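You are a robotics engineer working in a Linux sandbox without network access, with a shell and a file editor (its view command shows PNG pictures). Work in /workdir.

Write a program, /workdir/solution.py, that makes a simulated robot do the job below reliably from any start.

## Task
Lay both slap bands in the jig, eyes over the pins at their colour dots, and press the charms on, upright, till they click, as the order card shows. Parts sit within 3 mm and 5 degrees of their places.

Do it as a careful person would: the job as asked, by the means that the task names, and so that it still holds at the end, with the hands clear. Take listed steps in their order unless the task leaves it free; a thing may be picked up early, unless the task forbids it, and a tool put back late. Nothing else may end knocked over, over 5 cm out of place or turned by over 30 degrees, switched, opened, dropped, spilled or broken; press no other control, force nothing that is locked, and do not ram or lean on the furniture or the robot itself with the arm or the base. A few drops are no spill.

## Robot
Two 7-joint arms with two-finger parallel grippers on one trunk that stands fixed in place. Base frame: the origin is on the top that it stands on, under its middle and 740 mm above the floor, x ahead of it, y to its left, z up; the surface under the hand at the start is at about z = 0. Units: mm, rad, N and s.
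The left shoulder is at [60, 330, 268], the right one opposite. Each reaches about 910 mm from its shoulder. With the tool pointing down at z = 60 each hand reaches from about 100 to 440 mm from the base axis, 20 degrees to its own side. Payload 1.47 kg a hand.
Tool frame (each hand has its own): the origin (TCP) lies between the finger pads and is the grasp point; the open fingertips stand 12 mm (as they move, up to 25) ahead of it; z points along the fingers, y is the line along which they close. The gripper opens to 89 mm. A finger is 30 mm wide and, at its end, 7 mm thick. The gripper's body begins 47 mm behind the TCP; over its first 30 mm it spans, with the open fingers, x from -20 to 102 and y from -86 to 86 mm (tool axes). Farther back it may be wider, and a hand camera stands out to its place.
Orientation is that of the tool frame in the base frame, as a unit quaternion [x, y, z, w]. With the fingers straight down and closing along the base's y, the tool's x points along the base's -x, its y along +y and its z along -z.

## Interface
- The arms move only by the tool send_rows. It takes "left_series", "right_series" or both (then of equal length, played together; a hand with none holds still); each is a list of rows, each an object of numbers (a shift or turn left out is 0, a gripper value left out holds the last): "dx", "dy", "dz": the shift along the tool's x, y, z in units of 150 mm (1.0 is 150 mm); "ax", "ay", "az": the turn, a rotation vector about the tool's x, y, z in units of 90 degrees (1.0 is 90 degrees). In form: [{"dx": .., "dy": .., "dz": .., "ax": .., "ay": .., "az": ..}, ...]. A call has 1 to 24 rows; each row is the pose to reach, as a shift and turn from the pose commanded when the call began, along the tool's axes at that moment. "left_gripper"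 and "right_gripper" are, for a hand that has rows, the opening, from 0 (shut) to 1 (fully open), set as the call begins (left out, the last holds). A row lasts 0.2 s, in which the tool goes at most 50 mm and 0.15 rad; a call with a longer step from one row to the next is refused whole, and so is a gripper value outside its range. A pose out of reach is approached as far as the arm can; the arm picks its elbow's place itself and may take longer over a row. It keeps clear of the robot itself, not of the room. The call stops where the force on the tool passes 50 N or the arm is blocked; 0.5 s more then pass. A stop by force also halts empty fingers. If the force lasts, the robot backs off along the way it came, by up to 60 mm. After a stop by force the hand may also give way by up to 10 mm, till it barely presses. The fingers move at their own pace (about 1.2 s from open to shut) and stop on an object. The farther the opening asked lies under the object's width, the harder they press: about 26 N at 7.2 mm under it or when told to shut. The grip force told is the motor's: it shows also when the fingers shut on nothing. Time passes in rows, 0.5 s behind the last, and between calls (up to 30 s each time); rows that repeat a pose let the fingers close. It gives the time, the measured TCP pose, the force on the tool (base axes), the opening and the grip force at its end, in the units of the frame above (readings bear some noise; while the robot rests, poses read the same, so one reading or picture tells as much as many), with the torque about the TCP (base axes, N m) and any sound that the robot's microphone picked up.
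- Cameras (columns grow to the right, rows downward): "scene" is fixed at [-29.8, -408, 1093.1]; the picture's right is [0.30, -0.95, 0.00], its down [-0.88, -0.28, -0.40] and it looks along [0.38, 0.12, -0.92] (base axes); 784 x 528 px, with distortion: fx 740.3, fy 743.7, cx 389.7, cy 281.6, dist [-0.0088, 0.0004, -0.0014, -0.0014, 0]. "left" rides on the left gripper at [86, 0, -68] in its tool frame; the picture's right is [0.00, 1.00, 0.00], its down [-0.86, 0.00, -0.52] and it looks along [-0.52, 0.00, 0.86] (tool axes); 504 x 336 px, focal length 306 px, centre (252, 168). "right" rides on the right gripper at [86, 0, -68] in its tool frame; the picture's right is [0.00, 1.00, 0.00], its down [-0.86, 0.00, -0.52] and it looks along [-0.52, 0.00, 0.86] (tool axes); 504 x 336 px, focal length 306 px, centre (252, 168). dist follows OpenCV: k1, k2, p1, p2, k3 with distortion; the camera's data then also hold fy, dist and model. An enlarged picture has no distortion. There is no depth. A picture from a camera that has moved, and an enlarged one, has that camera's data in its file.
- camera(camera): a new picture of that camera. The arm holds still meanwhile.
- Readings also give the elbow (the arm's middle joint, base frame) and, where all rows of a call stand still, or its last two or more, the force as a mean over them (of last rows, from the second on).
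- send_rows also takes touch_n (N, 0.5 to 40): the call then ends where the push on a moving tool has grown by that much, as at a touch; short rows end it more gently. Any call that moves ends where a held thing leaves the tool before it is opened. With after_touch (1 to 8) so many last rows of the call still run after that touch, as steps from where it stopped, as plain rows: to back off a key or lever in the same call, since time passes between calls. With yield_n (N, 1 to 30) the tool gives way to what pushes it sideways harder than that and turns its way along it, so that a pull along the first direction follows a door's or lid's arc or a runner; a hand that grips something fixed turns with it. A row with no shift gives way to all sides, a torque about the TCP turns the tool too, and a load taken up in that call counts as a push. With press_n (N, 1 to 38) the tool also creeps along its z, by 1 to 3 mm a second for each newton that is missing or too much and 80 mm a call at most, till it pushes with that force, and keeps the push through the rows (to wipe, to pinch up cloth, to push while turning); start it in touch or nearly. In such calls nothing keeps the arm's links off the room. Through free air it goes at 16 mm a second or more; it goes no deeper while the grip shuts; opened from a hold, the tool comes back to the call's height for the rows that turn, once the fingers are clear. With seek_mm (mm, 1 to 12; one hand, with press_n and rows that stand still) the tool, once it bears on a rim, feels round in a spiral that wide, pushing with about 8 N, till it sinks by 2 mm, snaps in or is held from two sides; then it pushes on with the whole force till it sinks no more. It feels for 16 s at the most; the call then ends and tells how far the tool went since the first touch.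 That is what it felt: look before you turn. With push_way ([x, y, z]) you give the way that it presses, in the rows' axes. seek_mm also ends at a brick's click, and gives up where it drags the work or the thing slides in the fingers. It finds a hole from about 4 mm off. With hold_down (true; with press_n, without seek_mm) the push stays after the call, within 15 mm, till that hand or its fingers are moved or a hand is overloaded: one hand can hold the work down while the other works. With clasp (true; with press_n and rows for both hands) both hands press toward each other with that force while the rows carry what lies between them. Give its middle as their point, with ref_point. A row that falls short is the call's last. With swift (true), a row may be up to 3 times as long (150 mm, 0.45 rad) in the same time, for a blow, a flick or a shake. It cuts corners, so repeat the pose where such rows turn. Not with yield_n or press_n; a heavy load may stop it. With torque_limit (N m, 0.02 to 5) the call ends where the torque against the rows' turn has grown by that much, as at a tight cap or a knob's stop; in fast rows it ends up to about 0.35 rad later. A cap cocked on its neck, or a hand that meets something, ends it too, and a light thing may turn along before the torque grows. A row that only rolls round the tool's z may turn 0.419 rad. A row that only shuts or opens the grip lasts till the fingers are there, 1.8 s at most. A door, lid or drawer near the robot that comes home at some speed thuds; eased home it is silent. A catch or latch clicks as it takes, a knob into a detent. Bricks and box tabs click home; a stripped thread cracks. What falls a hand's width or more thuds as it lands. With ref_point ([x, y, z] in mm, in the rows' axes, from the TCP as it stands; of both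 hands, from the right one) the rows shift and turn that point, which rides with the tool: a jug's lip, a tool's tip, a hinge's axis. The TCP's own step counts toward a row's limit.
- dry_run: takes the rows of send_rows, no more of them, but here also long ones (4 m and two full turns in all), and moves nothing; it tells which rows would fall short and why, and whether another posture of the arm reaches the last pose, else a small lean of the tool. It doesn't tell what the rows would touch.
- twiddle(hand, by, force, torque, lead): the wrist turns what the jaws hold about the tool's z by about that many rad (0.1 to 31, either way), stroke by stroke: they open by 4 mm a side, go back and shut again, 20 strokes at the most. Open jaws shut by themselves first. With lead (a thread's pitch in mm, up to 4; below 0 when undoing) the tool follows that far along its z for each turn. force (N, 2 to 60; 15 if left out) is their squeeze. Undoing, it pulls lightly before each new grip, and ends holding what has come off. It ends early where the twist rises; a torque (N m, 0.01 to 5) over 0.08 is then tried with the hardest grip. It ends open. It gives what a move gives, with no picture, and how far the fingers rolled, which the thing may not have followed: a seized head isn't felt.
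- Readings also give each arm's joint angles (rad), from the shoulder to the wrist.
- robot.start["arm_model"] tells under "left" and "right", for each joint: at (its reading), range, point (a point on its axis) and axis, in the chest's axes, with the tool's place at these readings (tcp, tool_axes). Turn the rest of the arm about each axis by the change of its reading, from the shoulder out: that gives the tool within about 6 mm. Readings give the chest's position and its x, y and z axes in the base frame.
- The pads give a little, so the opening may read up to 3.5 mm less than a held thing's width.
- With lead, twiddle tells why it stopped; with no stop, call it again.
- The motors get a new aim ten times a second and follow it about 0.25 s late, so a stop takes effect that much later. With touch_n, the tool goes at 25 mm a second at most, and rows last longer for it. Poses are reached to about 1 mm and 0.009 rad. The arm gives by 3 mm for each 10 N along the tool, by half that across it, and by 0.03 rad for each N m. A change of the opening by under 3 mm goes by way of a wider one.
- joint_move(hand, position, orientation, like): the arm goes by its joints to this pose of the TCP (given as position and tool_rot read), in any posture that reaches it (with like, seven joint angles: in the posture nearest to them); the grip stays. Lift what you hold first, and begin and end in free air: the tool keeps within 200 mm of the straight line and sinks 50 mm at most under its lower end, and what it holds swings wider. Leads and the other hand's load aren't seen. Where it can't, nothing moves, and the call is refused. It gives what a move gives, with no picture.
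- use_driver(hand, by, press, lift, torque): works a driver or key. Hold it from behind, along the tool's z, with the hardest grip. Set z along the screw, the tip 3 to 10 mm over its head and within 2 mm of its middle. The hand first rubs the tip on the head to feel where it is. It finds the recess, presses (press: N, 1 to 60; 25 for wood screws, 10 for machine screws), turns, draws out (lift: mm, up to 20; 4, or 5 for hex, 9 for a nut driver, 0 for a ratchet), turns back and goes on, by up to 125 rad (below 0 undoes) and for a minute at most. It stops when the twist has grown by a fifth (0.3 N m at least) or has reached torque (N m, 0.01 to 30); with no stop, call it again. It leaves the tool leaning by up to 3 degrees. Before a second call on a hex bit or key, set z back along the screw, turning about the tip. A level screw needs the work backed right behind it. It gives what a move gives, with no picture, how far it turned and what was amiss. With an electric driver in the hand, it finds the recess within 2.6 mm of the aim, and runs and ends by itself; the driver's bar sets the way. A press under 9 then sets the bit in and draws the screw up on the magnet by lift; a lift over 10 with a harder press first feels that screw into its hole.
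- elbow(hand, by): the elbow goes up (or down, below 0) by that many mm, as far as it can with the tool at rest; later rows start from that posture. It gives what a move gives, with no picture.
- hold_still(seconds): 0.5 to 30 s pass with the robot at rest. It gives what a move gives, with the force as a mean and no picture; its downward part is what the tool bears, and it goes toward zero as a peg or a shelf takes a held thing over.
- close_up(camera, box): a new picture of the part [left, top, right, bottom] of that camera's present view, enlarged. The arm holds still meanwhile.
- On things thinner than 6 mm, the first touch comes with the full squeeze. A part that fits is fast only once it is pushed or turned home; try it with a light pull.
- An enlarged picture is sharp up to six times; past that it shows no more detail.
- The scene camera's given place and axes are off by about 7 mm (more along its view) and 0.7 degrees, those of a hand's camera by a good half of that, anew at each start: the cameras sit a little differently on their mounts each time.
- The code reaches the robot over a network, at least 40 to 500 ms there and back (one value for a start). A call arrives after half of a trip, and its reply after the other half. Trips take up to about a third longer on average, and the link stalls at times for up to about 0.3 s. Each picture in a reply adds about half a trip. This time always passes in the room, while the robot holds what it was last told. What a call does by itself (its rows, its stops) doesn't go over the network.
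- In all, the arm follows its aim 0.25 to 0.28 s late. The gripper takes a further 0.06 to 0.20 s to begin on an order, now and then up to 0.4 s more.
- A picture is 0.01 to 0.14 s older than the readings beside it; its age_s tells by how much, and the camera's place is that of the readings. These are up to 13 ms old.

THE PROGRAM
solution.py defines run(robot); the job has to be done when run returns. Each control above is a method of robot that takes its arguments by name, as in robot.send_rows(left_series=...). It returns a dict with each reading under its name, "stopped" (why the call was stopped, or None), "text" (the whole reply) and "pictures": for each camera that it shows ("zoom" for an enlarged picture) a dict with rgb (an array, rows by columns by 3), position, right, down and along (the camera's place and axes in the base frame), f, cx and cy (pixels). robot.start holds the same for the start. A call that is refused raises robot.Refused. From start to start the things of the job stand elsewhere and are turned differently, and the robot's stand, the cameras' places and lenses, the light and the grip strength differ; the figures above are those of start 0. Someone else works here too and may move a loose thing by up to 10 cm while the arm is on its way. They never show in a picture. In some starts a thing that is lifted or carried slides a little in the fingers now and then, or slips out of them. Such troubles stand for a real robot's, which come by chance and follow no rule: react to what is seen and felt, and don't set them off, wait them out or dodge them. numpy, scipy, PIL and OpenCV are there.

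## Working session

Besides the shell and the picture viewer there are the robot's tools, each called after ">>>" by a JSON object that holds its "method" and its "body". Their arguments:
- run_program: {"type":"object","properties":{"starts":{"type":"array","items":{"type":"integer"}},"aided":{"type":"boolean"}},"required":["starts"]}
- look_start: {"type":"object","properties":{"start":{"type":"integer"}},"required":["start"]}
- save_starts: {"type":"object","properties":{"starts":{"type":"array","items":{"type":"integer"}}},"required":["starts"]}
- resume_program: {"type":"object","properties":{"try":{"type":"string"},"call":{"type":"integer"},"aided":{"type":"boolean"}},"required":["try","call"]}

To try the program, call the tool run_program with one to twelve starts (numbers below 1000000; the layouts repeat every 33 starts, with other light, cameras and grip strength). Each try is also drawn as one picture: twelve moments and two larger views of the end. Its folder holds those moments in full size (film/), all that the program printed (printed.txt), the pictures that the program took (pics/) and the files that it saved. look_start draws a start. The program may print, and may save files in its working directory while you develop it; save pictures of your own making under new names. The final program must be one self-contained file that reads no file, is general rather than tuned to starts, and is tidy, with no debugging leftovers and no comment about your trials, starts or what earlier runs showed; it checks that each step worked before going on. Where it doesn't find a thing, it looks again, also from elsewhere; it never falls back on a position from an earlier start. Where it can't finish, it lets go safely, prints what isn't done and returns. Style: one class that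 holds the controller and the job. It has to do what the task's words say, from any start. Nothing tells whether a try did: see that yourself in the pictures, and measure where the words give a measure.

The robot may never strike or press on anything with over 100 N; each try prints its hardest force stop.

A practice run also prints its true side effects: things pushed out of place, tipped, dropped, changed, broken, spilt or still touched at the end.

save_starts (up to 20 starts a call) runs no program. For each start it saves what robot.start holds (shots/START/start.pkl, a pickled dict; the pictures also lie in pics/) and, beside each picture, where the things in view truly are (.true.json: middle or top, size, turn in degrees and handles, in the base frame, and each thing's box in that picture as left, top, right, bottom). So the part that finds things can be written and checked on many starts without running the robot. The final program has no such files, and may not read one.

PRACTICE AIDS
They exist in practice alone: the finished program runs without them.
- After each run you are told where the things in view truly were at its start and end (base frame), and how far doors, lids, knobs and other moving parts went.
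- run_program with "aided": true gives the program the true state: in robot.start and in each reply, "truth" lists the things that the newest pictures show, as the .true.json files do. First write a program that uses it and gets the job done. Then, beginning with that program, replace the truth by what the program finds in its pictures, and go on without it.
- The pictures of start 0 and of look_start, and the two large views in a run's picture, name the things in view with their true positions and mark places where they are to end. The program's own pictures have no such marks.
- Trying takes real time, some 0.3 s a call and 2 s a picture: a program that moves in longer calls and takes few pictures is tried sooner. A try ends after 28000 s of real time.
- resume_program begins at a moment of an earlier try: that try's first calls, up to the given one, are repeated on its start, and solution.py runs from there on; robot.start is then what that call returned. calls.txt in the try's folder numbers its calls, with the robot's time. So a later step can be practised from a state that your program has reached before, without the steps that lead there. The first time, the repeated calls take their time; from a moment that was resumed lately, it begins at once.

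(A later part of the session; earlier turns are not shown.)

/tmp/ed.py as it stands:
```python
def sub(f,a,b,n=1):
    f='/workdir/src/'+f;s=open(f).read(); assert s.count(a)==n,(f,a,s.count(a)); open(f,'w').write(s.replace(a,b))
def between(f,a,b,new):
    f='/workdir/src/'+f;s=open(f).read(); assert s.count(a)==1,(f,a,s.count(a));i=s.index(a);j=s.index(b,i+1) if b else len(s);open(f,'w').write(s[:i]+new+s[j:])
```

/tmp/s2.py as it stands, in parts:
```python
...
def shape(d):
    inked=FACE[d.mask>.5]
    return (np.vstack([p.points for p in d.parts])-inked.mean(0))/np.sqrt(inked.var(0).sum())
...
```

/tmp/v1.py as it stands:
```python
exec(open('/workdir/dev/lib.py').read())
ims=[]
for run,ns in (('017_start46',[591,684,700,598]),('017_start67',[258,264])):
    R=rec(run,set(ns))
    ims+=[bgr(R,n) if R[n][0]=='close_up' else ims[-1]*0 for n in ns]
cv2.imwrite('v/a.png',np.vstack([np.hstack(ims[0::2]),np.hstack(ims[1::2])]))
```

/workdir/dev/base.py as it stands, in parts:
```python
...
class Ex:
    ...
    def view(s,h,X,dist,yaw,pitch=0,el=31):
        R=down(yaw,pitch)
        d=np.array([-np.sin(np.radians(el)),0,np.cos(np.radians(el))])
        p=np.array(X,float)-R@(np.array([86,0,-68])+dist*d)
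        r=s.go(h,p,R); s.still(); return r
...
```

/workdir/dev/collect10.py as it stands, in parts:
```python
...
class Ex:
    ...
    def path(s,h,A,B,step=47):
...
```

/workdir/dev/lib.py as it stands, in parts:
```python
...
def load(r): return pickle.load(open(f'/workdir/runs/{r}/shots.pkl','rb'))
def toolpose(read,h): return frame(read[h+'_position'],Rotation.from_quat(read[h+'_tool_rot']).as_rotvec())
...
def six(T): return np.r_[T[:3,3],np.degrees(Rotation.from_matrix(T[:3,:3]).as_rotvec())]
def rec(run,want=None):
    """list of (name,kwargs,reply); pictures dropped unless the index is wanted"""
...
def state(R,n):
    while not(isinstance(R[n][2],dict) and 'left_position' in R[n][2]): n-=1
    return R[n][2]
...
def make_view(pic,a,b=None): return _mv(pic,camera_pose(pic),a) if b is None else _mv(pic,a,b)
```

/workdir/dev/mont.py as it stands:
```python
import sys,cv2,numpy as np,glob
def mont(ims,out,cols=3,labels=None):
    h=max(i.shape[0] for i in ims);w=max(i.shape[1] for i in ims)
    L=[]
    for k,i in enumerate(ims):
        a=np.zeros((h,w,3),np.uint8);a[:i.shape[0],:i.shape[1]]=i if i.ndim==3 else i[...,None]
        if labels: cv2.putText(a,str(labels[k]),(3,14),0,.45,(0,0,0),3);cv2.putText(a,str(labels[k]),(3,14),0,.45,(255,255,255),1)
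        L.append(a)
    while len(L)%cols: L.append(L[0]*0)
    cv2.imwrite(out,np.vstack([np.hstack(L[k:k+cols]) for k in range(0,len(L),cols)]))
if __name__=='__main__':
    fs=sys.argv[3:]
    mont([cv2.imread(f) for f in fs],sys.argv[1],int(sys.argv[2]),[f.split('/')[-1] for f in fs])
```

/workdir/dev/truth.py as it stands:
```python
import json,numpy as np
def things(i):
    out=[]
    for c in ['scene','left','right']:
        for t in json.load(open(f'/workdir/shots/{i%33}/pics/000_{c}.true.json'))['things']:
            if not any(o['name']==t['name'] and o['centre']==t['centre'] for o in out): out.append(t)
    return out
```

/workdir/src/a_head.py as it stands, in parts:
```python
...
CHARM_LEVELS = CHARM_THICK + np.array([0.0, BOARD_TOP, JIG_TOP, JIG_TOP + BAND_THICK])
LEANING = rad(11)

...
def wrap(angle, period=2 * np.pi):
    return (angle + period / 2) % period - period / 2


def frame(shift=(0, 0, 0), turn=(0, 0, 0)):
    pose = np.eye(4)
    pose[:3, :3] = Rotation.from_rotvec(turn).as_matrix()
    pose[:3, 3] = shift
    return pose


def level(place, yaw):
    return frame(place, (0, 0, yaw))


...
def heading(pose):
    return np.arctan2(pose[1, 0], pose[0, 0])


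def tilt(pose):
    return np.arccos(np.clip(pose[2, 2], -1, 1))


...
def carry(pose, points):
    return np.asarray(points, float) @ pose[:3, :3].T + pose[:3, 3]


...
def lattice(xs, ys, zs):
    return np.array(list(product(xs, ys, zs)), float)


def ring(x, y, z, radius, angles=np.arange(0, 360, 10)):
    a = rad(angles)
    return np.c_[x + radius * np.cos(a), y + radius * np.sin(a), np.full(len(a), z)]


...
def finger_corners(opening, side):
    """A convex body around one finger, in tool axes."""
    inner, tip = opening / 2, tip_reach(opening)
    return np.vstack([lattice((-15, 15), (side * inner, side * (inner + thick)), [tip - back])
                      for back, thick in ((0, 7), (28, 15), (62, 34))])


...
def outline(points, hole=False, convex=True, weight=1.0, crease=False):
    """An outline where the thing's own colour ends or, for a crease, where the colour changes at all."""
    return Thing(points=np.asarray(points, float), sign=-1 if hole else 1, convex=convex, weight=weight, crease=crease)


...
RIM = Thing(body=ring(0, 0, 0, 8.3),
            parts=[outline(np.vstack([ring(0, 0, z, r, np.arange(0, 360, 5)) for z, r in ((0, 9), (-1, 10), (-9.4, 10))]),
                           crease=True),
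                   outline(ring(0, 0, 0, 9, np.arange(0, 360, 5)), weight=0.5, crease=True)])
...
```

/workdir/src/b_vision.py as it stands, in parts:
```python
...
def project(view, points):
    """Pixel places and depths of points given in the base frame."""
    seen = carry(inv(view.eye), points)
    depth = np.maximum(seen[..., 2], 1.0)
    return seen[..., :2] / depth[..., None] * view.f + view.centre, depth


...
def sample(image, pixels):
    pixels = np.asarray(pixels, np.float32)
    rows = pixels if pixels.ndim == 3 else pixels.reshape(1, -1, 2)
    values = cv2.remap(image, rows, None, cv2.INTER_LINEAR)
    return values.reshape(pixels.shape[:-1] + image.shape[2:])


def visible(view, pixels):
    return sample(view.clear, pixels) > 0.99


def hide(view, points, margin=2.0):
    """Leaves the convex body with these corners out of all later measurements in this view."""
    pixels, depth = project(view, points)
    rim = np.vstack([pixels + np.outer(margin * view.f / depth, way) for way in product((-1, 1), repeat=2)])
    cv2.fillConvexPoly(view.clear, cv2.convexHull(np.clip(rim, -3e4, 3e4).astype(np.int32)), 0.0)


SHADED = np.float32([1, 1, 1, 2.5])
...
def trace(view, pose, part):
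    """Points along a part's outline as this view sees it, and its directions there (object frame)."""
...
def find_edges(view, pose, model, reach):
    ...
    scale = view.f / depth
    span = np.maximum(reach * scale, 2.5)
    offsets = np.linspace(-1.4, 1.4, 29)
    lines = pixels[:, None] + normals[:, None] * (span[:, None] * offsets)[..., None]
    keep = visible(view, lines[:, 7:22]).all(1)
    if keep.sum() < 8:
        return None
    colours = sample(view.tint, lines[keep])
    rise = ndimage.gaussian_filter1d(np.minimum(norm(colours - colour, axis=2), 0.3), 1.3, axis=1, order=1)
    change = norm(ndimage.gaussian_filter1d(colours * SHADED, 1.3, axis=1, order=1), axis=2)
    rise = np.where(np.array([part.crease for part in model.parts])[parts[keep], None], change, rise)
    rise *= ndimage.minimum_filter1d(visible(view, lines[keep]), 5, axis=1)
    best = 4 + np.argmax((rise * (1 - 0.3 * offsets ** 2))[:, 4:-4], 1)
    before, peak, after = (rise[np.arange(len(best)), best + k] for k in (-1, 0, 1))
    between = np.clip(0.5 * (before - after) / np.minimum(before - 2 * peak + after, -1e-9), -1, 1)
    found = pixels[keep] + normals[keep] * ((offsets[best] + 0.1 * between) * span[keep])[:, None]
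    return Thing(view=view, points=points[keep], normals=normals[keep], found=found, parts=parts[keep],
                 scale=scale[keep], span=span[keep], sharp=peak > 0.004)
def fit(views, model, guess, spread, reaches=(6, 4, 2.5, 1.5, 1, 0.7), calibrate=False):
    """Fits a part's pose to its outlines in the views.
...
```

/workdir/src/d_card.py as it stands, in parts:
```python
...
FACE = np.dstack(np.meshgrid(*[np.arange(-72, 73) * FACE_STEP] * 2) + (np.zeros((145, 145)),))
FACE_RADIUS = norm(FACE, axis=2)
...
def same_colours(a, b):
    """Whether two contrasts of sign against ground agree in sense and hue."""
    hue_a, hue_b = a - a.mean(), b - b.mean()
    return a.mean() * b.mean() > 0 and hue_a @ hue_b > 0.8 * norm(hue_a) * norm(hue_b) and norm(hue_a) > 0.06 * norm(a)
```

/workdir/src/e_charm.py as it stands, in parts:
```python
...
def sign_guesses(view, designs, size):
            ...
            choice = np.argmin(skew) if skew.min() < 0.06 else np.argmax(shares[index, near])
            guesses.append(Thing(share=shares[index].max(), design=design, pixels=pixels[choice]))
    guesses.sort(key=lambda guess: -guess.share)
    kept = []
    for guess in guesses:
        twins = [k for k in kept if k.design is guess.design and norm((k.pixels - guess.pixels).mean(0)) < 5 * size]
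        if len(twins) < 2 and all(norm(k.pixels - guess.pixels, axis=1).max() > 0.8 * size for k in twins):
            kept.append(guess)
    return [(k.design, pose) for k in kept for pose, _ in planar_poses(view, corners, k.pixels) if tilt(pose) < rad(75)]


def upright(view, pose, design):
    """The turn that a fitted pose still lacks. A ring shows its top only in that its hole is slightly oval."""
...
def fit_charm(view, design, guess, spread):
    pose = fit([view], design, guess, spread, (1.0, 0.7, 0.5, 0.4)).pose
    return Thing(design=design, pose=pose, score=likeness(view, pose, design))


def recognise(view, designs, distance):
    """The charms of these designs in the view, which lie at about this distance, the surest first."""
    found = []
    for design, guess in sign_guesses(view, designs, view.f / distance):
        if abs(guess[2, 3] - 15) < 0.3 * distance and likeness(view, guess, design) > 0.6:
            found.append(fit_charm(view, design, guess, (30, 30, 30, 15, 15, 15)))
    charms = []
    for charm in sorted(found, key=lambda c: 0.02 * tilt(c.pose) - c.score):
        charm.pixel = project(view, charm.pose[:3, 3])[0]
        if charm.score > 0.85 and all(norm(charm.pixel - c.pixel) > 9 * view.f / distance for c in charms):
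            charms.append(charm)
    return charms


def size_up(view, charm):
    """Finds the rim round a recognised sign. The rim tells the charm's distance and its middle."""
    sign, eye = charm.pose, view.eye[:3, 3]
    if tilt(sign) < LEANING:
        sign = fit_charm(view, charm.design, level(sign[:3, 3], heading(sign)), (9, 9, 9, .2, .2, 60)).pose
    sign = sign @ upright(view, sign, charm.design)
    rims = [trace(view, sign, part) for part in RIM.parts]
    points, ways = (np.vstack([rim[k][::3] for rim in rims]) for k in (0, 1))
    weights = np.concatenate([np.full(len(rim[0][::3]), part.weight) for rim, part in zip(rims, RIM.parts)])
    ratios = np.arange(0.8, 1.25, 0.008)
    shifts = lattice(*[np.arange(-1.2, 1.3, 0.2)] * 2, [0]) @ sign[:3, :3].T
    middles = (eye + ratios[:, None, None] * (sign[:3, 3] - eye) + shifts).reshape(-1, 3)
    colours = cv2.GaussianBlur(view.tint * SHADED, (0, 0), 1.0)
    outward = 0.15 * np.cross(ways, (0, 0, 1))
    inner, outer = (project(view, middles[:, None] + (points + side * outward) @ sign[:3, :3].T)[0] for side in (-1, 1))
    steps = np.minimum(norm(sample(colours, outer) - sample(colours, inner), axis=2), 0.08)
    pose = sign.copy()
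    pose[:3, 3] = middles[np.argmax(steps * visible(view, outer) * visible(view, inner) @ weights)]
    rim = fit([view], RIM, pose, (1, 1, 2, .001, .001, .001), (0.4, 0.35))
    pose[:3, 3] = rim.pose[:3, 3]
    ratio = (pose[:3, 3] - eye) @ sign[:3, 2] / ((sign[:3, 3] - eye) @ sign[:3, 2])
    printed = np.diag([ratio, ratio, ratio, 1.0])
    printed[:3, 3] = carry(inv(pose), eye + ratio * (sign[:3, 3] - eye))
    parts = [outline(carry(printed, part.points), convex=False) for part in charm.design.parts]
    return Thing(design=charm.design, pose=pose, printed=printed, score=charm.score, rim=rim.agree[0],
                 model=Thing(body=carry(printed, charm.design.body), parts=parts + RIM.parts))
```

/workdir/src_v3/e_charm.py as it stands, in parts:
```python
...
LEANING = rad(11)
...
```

View /workdir/v/a.png

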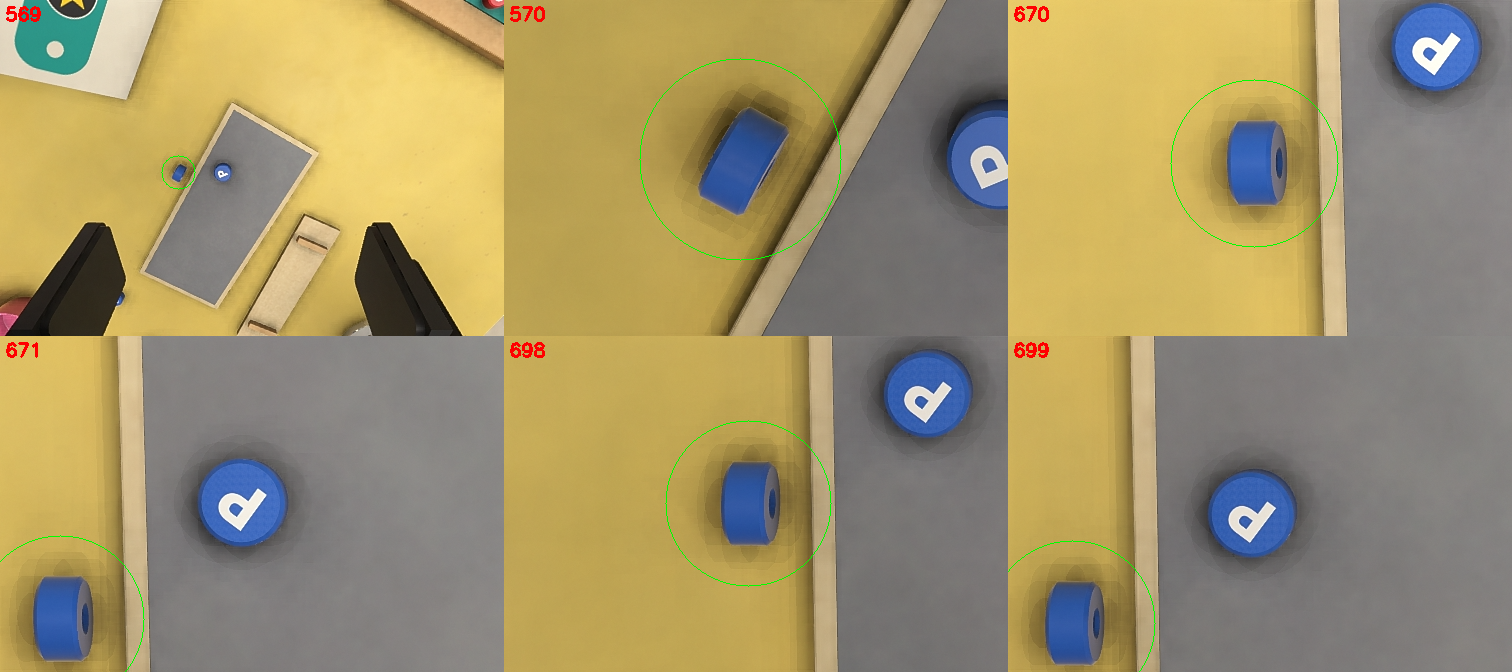

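```bash
cd /workdir; sed -i 's/591,684,700,598/684,700/' /tmp/v1.py; python3 /tmp/v1.py
```

```text
(no output)
```

View /workdir/v/a.png

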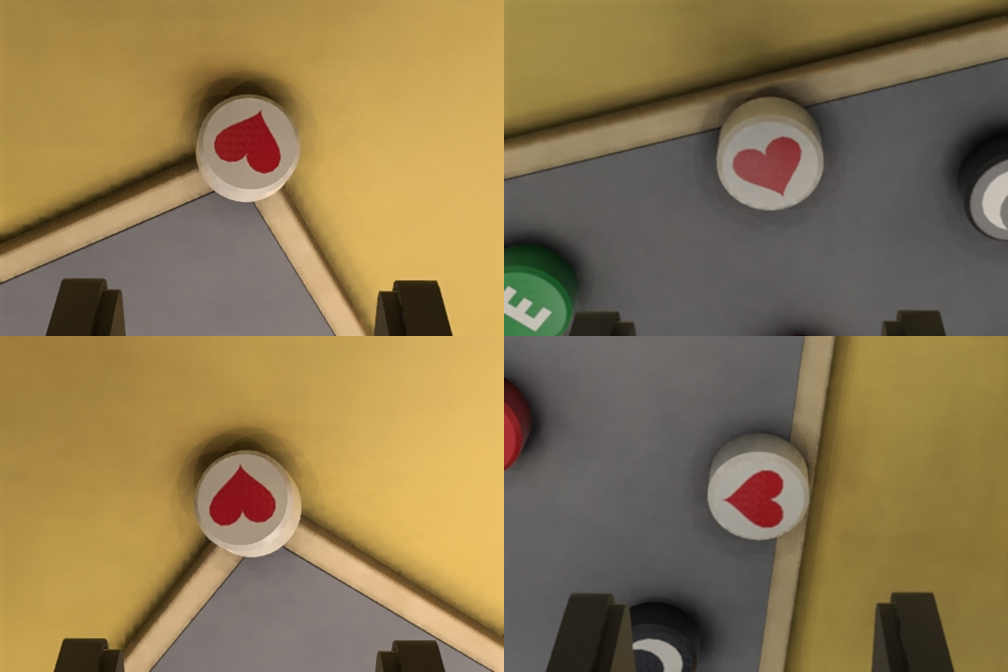

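```bash
cd /workdir; python3 - <<'E'
import sys;sys.path.insert(0,'dev')
from truth import things
import numpy as np, collections
print([{k:v for k,v in t.items() if k!='box'} for t in things(67) if 'charm' not in t['name'] or 'tray' in t['name']][3:])
print([(t['name'],t['centre']) for t in things(67) if 'heart' in t['name']])
c=collections.Counter();T=[];gaps=[]
for s in range(33):
    ts=things(s)
    for t in ts:
        c[t['name'],tuple(t['size'])]+=1
        if t.get('tilt') and 'charm' in t['name']: T.append((s,t['tilt'],t['centre'][2]))
print([k for k in c.items() if 'letter' not in k[0][0]]);print(T)
E
```

```text
[]
[('heart charm', [483.0, -634.0, 5.0]), ('heart charm', [408.0, -406.0, 12.0])]
[(('band jig', (280.0, 150.0, 28.0)), 33), (('slap band', (230.0, 25.0, 3.0)), 62), (('heart charm', (20.0, 20.0, 10.0)), 66), (('star charm', (20.0, 20.0, 10.0)), 44), (('moon charm', (20.0, 20.0, 10.0)), 1), (('order card', (420.0, 193.0, 265.0)), 1)]
[(0, 47, 10.0), (4, 48, 10.0), (4, 42, 10.0), (4, 33, 9.0), (6, 43, 10.0), (6, 47, 10.0), (7, 34, 9.0), (8, 44, 10.0), (9, 31, 9.0), (12, 29, 9.0), (12, 29, 9.0), (13, 43, 10.0), (13, 39, 10.0), (13, 45, 10.0), (15, 33, 9.0), (16, 33, 9.0), (16, 47, 10.0), (16, 34, 9.0), (17, 39, 9.0), (24, 34, 9.0), (25, 25, 8.0), (25, 34, 9.0), (26, 31, 9.0), (26, 34, 9.0), (28, 38, 9.0), (28, 42, 10.0), (28, 46, 10.0), (28, 42, 10.0), (30, 44, 10.0), (31, 34, 9.0), (31, 25, 8.0), (32, 46, 10.0)]
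```

```bash
cd /workdir; cat > /tmp/t1.py <<'E'
exec(open('/workdir/dev/lib.py').read())
R=rec('017_start67','all');seat=pickle.load(open('runs/017_start67/seat.pkl','rb'))
c=np.array([408,-406,10.]);vs=[]
for n in range(len(R)):
    if R[n][0]=='close_up' and n<420:
        v=make_view(R[n][2]['pictures']['zoom'],seat[R[n][1]['camera']])
        u,d=project(v,c)
        if 60<u[0]<444 and 50<u[1]<286 and v.f/d>3.5: vs.append((n,v))
print([(n,v.eye[:3,3]-c) for n,v in vs])
g=np.dstack(np.meshgrid(np.arange(-40,40,.25),np.arange(-30,30,.25))+(np.zeros((240,320)),))
rows=[]
for z in (7,11,15):
    rows.append(np.hstack([sample(v.rgb,project(v,g+(408,-406,z))[0])[...,::-1].astype(np.uint8) for n,v in vs[:4]]))
im=np.vstack(rows)
for x in range(0,im.shape[1],40): im[:,x]=im[:,x]//2
for y in range(0,im.shape[0],40): im[y]=im[y]//2
cv2.imwrite('v/a.png',im)
E
python3 /tmp/t1.py
```

```text
[(244, array([ 24.83, 261.56, 436.01])), (258, array([ 77.44,  -8.01, 160.25])), (264, array([-22.57,  89.5 , 162.96])), (279, array([-38.17, 108.35, 163.05]))]
```

View /workdir/v/a.png

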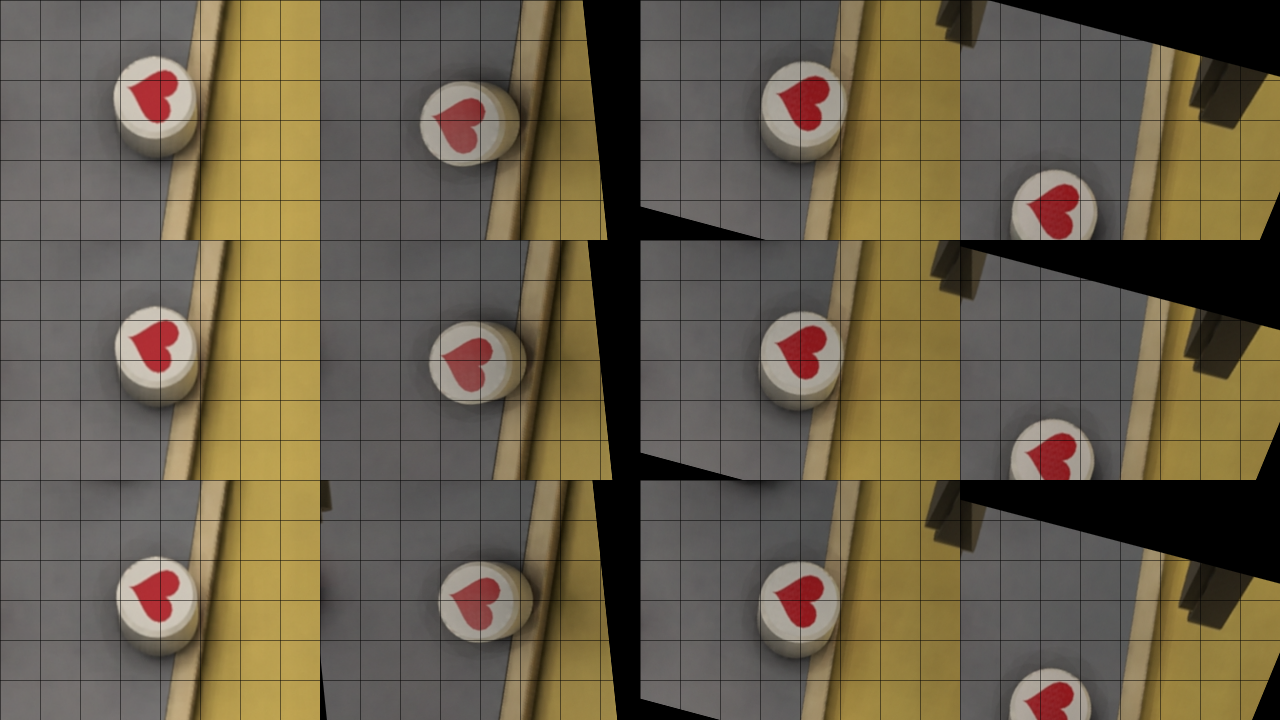

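```bash
cd /workdir; cat > dev/collect_c.py <<'E'
exec(open('/workdir/dev/lib.py').read())
import re
from truth import things
out=[]
for d in sorted(glob.glob('runs/01[67]_start*')):
    run=d.split('/')[-1];s=int(run.split('start')[1])
    L=open(d+'/log.txt').read().split('\n');seat=pickle.load(open(d+'/seat.pkl','rb'))
    R=rec(run,'all');T=[t for t in things(s) if 'charm' in t['name']];alive=list(T)
    for l in L:
        g=re.match(r'#(\d+) t\S+ \S*take \w+ \[(\S+), (\S+),',l)
        if g: alive=[t for t in alive if norm(np.array(t['centre'][:2])-(float(g[2]),float(g[3])))>25]
        g=re.match(r'#(\d+) pic (\S*(scan|measure_charm)) (\w+)',l)
        if g:
            n=int(g[1]);v=make_view(R[n][2]['pictures']['zoom'],seat[g[4]]);st=state(R,n-1)
            for t in alive:
                u,dist=project(v,np.array(t['centre']))
                m=14*v.f/dist
                if m<u[0]<504-m and m<u[1]<336-m and (t['tilt'] or g[3]!='scan' or np.random.rand()<.15):
                    out.append(dict(run=run,s=s,n=n,who=g[3],pic=R[n][2]['pictures']['zoom'],seat=seat[g[4]],t=t,tool=toolpose(st,g[4]),w=st[g[4]+'_width']))
pickle.dump(out,open('/tmp/cs.pkl','wb'));print(len(out),sum(o['t']['tilt']>0 for o in out))
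E
python3 dev/collect_c.py
cat > dev/t_charm.py <<'E'
exec(open('/workdir/dev/lib.py').read())
import time
D=pickle.load(open('/tmp/designs17.pkl','rb'));C=pickle.load(open('/tmp/cs.pkl','rb'))
names={'heart':0,'m':1,'a':2,'n':5,'star':7,'b':8,'r':9,'v':11,'o':12}
flat={'scan':[],'measure_charm':[]};miss=0;t0=time.time()
for o in C:
    t=o['t'];nm=t['name'].split()[-2]
    if nm not in names or (len(sys.argv)>1 and not t['tilt']): continue
    ds=D.get(o['s'],D[42]);des=[ds[i] for i in names.values()]
    v=make_view(o['pic'],o['seat'])
    for side in(1,-1): hide(v,carry(o['tool'],finger_corners(o['w'],side)),1)
    u,dist=project(v,np.array(t['centre']))
    f=[c for c in recognise(v,des,dist) if norm(c.pixel-u)<9*v.f/dist]
    if not f:
        if t['tilt']: print(o['run'],o['n'],o['who'][:4],nm,t['tilt'],'MISSED')
        else: miss+=1
        continue
    if f[0].design is not ds[names[nm]]: print(o['run'],o['n'],nm,'WRONG',f[0].score,np.degrees(tilt(f[0].pose)));continue
    c=size_up(v,f[0]);e=carry(c.pose,(0,0,-5))-t['centre']
    if t['tilt']: print(o['run'],o['n'],o['who'][:4],nm,t['tilt'],round(np.degrees(tilt(c.pose))),np.round(e,1),f's{c.score:.2f} rim{c.rim:.2f} k{c.printed[0,0]:.2f}')
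    else: flat[o['who']].append(np.r_[e,np.degrees(wrap(heading(c.pose)-rad(t['yaw']),2*np.pi/c.design.folds)),np.degrees(tilt(c.pose)),c.score,c.rim,c.printed[0,0]])
for k,A in flat.items():
    if A: print(k,len(A));print(np.percentile(A,[0,5,50,95,100],axis=0))
print('flat missed',miss,time.time()-t0)
E
python3 dev/t_charm.py
```

```text
187 14
016_start9 195 scan b 31 11 [ -3.3 -16.6  68.8] s0.99 rim0.21 k0.87
016_start9 218 scan b 31 31 [ 1.  -1.6 -6.8] s0.99 rim1.00 k1.06
016_start9 608 meas b 31 21 [-0.9 -0.4 -0. ] s0.99 rim0.90 k1.04
017_start33 239 scan a 47 48 [-1.   0.3  0.7] s0.98 rim1.00 k1.01
017_start33 751 meas a 47 48 [-1.9  0.1 -1.9] s0.91 rim0.95 k0.97
017_start41 533 meas star 44 44 [-1.5 -0.9 -3.1] s0.90 rim0.89 k1.18
017_start42 661 scan b 31 31 [ 1.7 -0.2 -3.4] s0.99 rim0.98 k1.05
017_start42 768 meas b 31 26 [ 0.9 -1.3  2. ] s0.99 rim1.00 k1.04
017_start46 236 scan a 39 39 [-0.4  3.1 -0.2] s0.98 rim1.00 k1.03
017_start46 237 scan b 45 46 [-2.6  2.2 -2.2] s0.99 rim1.00 k1.05
017_start46 238 scan heart 43 34 [ 4.6 -2.2  3.6] s0.98 rim0.31 k1.02
017_start46 486 meas a 39 40 [-1.1  0.4  0. ] s0.96 rim1.00 k1.02
017_start46 556 meas b 45 45 [-0.5 -0.3  0.4] s0.99 rim0.96 k1.05
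017_start46 684 meas heart 43 16 [ 9.6 -6.1 15.8] s0.99 rim0.23 k0.90
scan 30
[[-14.44  -5.03 -56.06  -1.02   0.     0.96   0.81   0.98]
 [ -3.07  -2.8  -24.14  -0.92   0.     0.97   0.88   0.98]
 [ -0.87  -0.26  -0.99  -0.07   0.     0.98   0.99   1.03]
 [  1.7    2.7    2.73   0.61   0.01   0.99   1.     1.13]
 [  2.3    3.07   3.24   0.76   0.01   1.     1.     1.18]]
measure_charm 141
[[-1.77 -1.69 -2.67 -1.41  0.    0.94  0.8   0.96]
 [-1.47 -1.3  -1.58 -0.81  0.    0.95  0.86  0.99]
 [-0.66  0.08 -0.05  0.03  0.01  0.99  0.99  1.02]
 [ 0.83  1.34  1.41  0.83  0.02  0.99  1.    1.13]
 [ 1.86  2.28  2.76  1.39  0.03  1.    1.    1.19]]
flat missed 1 146.65895628929138
```

```bash
cd /workdir; cat > /tmp/e4.py <<'E'
exec(open('/tmp/ed.py').read())
sub('b_vision.py','''    rise = ndimage.gaussian_filter1d(np.minimum(norm(colours - colour, axis=2), 0.3), 1.3, axis=1, order=1)
''','''    foreign = np.minimum(norm(colours - colour, axis=2), 0.3)
    if hasattr(model, 'contrast'):
        foreign = sample(view.rgb, lines[keep]) @ model.contrast
        foreign *= 0.3 / max(np.median(np.ptp(foreign, axis=1)), 1.0)
    rise = ndimage.gaussian_filter1d(foreign, 1.3, axis=1, order=1)
''')
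sub('e_charm.py',"parts=parts + RIM.parts))","parts=parts + RIM.parts,\n                             contrast=charm.design.contrast))")
E
python3 /tmp/e4.py; python3 dev/t_charm.py
```

```text
016_start9 195 scan b 31 12 [-1.4 -9.2 28.7] s0.99 rim0.38 k0.97
016_start9 218 scan b 31 31 [ 0.9 -1.5 -6.3] s0.99 rim1.00 k1.06
016_start9 608 meas b 31 23 [-1.2 -0.2 -1.1] s0.99 rim0.99 k1.04
017_start33 239 scan a 47 47 [-2.1  1.  -3. ] s0.99 rim1.00 k1.03
017_start33 751 meas a 47 48 [-1.9  0.1 -1.9] s0.99 rim0.94 k1.09
017_start41 533 meas star 44 44 [-1.5 -0.9 -3. ] s0.99 rim0.87 k1.04
017_start42 661 scan b 31 31 [ 1.4 -0.3 -2.4] s0.99 rim0.98 k1.05
017_start42 768 meas b 31 24 [ 1.  -1.2  1.9] s0.99 rim1.00 k1.04
017_start46 236 scan a 39 39 [-1.1  3.6 -2. ] s0.98 rim1.00 k1.05
017_start46 237 scan b 45 46 [-2.4  2.1 -1.6] s0.99 rim1.00 k1.05
017_start46 238 scan heart 43 34 [  2.5   3.6 -66.6] s0.98 rim0.18 k1.20
017_start46 486 meas a 39 39 [-0.5  0.4  1.2] s0.98 rim1.00 k1.05
017_start46 556 meas b 45 45 [-0.5 -0.3  0.5] s0.99 rim0.95 k1.05
017_start46 684 meas heart 43 17 [10.  -6.4 16.5] s0.99 rim0.22 k0.91
scan 30
[[-14.28  -3.92 -55.3   -1.02   0.     0.96   0.84   0.97]
 [ -3.13  -1.58  -9.75  -0.83   0.     0.97   0.9    0.98]
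 [ -0.81  -0.24  -0.39  -0.1    0.     0.98   0.99   1.04]
 [  1.71   2.84   3.08   0.58   0.01   0.99   1.     1.07]
 [  2.29   3.02   4.71   0.64   0.01   1.     1.     1.18]]
measure_charm 141
[[-1.83 -1.68 -3.08 -1.36  0.    0.95  0.8   0.97]
 [-1.45 -1.27 -1.73 -0.83  0.    0.97  0.87  0.98]
 [-0.66  0.14 -0.03  0.05  0.01  0.99  0.99  1.03]
 [ 0.83  1.38  1.28  0.83  0.02  1.    1.    1.06]
 [ 1.86  2.24  2.76  1.37  0.03  1.    1.    1.06]]
flat missed 1 129.31504702568054
```

```bash
cd /workdir; cat > /tmp/e5.py <<'E'
exec(open('/tmp/ed.py').read())
between('e_charm.py','def size_up(',None,'''def find_rim(view, sign):
    """Fits the charm's body round a sign at this pose, which may lie nearer or farther than it seems."""
    eye = view.eye[:3, 3]
    rims = [trace(view, sign, part) for part in RIM.parts]
    points, ways = (np.vstack([rim[k][::3] for rim in rims]) for k in (0, 1))
    weights = np.concatenate([np.full(len(rim[0][::3]), part.weight) for rim, part in zip(rims, RIM.parts)])
    ratios = np.arange(0.93, 1.13, 0.008)
    shifts = lattice(*[np.arange(-0.8, 0.9, 0.2)] * 2, [0]) @ sign[:3, :3].T
    middles = (eye + ratios[:, None, None] * (sign[:3, 3] - eye) + shifts).reshape(-1, 3)
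    colours = cv2.GaussianBlur(view.tint * SHADED, (0, 0), 1.0)
    pixels, onward = (project(view, middles[:, None] + (points + step * ways) @ sign[:3, :3].T)[0] for step in (0, 0.15))
    across = (onward - pixels)[..., ::-1] * (-1, 1)
    steps = np.minimum(norm(sample(colours, pixels + across) - sample(colours, pixels - across), axis=2), 0.08)
    pose = sign.copy()
    pose[:3, 3] = middles[np.argmax(steps * visible(view, pixels + across) * visible(view, pixels - across) @ weights)]
    rim = fit([view], RIM, pose, (1, 1, 2, .001, .001, .001), (0.4, 0.35))
    return Thing(pose=rim.pose, sign=sign, score=np.average(rim.agree, weights=(2, 1)))


def size_up(view, charm):
    """Measures a recognised charm. Its rim tells its distance and middle and, where the sign does not, its lean."""
    design, sign, eye = charm.design, charm.pose, view.eye[:3, 3]
    if tilt(sign) < LEANING:
        sign = fit_charm(view, design, level(sign[:3, 3], heading(sign)), (9, 9, 9, .2, .2, 60)).pose
    rim = find_rim(view, sign @ upright(view, sign, design))
    if rim.score < 0.75:
        turns = np.vstack([ring(0, 0, 0, rad(lean), np.arange(0, 360, 400 / lean)) for lean in (10, 20, 30)])
        signs = [fit_charm(view, design, rim.sign @ frame(turn=turn), (9, 9, 30, 1, 1, 9)) for turn in turns]
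        rims = [find_rim(view, other.pose) for other in signs if other.score > charm.score - 0.015]
        rim = max([rim] + [other for other in rims if other.score > rim.score + 0.15], key=lambda other: other.score)
    ratio = (rim.pose[:3, 3] - eye) @ rim.sign[:3, 2] / ((rim.sign[:3, 3] - eye) @ rim.sign[:3, 2])
    printed = np.diag([ratio, ratio, ratio, 1.0])
    printed[:3, 3] = carry(inv(rim.pose), eye + ratio * (rim.sign[:3, 3] - eye))
    parts = [outline(carry(printed, part.points), convex=False) for part in design.parts]
    return Thing(design=design, pose=rim.pose, printed=printed, score=charm.score, rim=rim.score,
                 model=Thing(body=carry(printed, design.body), parts=parts + RIM.parts, contrast=design.contrast))
''')
E
python3 /tmp/e5.py; python3 dev/t_charm.py
```

```text
016_start9 195 scan b 31 20 [-1.7 -2.6 12.4] s0.99 rim0.81 k0.99
016_start9 218 scan b 31 31 [ 0.8 -0.9 -3.9] s0.99 rim0.91 k1.05
016_start9 608 meas b 31 23 [-1.2 -0.1 -1.3] s0.99 rim0.93 k1.05
017_start33 239 scan a 47 47 [-2.4  1.1 -3.9] s0.99 rim0.87 k1.03
017_start33 751 meas a 47 48 [-2.1  0.1 -2.2] s0.99 rim0.93 k1.09
017_start41 533 meas star 44 44 [ 0.  -1.1 -0.5] s0.99 rim0.97 k1.02
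017_start42 661 scan b 31 31 [ 1.6 -0.2 -3.2] s0.99 rim0.84 k1.05
017_start42 768 meas b 31 24 [ 1.1 -1.4  2.2] s0.99 rim0.85 k1.04
017_start46 236 scan a 39 39 [-1.3  3.9 -2.8] s0.98 rim0.89 k1.05
017_start46 237 scan b 45 46 [-1.7  2.   0.7] s0.99 rim0.96 k1.04
017_start46 238 scan heart 43 34 [ 4.6 -2.2  3.7] s0.98 rim0.46 k1.03
017_start46 486 meas a 39 39 [-0.9  0.4  0.4] s0.98 rim0.95 k1.05
017_start46 556 meas b 45 45 [-0.6  0.1  1.1] s0.99 rim0.97 k1.05
017_start46 684 meas heart 43 45 [-0.5 -0.5 -1.1] s0.99 rim0.87 k1.02
scan 30
[[-3.14 -1.87 -3.95 -1.02  0.    0.96  0.67  0.97]
 [-2.5  -1.78 -2.99 -0.83  0.    0.97  0.69  0.98]
 [-0.7  -0.17  0.5  -0.1   0.    0.98  0.91  1.03]
 [ 1.53  2.49  3.27  0.58  0.01  0.99  1.    1.05]
 [ 2.4   3.5   3.93  0.64  9.99  1.    1.    1.05]]
measure_charm 141
[[-1.93 -1.89 -2.5  -1.36  0.    0.95  0.67  0.97]
 [-1.55 -1.36 -1.7  -0.83  0.    0.97  0.75  0.98]
 [-0.68  0.1  -0.14  0.05  0.01  0.99  0.88  1.03]
 [ 0.74  1.33  1.39  0.83  0.02  1.    0.97  1.06]
 [ 1.86  2.49  2.62  1.37  0.03  1.    0.99  1.06]]
flat missed 1 104.73597550392151
```

```bash
cd /workdir; cat > /tmp/e6.py <<'E'
exec(open('/tmp/ed.py').read())
sub('e_charm.py',"sign=sign, score=np.average(rim.agree, weights=(2, 1)))","sign=sign, agree=rim.agree)")
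sub('e_charm.py',"if rim.score < 0.75:","if rim.agree[0] < 0.75:")
sub('e_charm.py',"if other.score > rim.score + 0.15], key=lambda other: other.score)","if other.agree[0] > rim.agree[0] + 0.2], key=lambda r: r.agree @ (2, 1))")
sub('e_charm.py',"rim=rim.score,","rim=rim.agree[0],")
sub('e_charm.py',"if tilt(pose) < rad(75)]","if tilt(pose) < FALLEN]")
sub('e_charm.py',"if charm.score > 0.85 and all(","sure = charm.score > (0.85 if tilt(charm.pose) < 2 * LEANING else 0.93)\n        if sure and all(")
sub('a_head.py',"LEANING = rad(11)","LEANING, FALLEN = rad(11), rad(58)")
E
python3 /tmp/e6.py; cat > /tmp/l2.py <<'E'
exec(open('/workdir/dev/lib.py').read())
import re
D=pickle.load(open('/tmp/designs17.pkl','rb'))
L=open('runs/017_start42/log.txt').read()
seat=pickle.load(open('runs/017_start42/seat.pkl','rb'))
M=re.findall(r'#(\d+) pic seat_charm/measure_held (\w+).*\n\s+fit measure_held charm (\S+) (\S+) (\S+) y(\S+)',L)[:3]
R=rec('017_start42',{int(m[0]) for m in M});d=D[42][7]
for m in M:
    v=make_view(R[int(m[0])][2]['pictures']['zoom'],seat[m[1]]);P=level([float(x) for x in m[2:5]],rad(float(m[5])))
    c=fit_charm(v,d,P,(3,3,9,.1,.1,5));print(c.score,six(c.pose),six(P))
    px=project(v,carry(c.pose,FACE))[0];f=sample(v.rgb,px)
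    a,b=f[ndimage.binary_erosion(d.mask>.5,iterations=4)].mean(0),f[(FACE_RADIUS<7.5)&~ndimage.binary_dilation(d.mask>.5,iterations=4)].mean(0);print(a,b,a-b,d.contrast,same_colours(a-b,d.contrast))
E
python3 /tmp/l2.py
```

```text
0.0 [ 337.75 -213.57   82.69   -0.01    0.01  -75.69] [ 337.   -215.4    80.9     0.      0.    -82.05]
[51.73 55.1  48.21] [38.8  47.54 37.39] [12.93  7.56 10.82] [180.8  125.26  -6.48] False
0.9475604676194643 [269.39 -73.31  83.84   0.02   0.   126.49] [268.7  -76.    81.     0.     0.   126.28]
[64.74 55.73 33.52] [35.14 34.83 32.78] [29.6  20.91  0.74] [180.8  125.26  -6.48] True
0.9660462519696765 [267.57 -76.45  81.98  -0.    -0.02 125.5 ] [267.6  -74.3   79.7    0.     0.   125.24]
[63.46 55.44 36.31] [39.22 38.94 36.94] [24.25 16.5  -0.62] [180.8  125.26  -6.48] True
```

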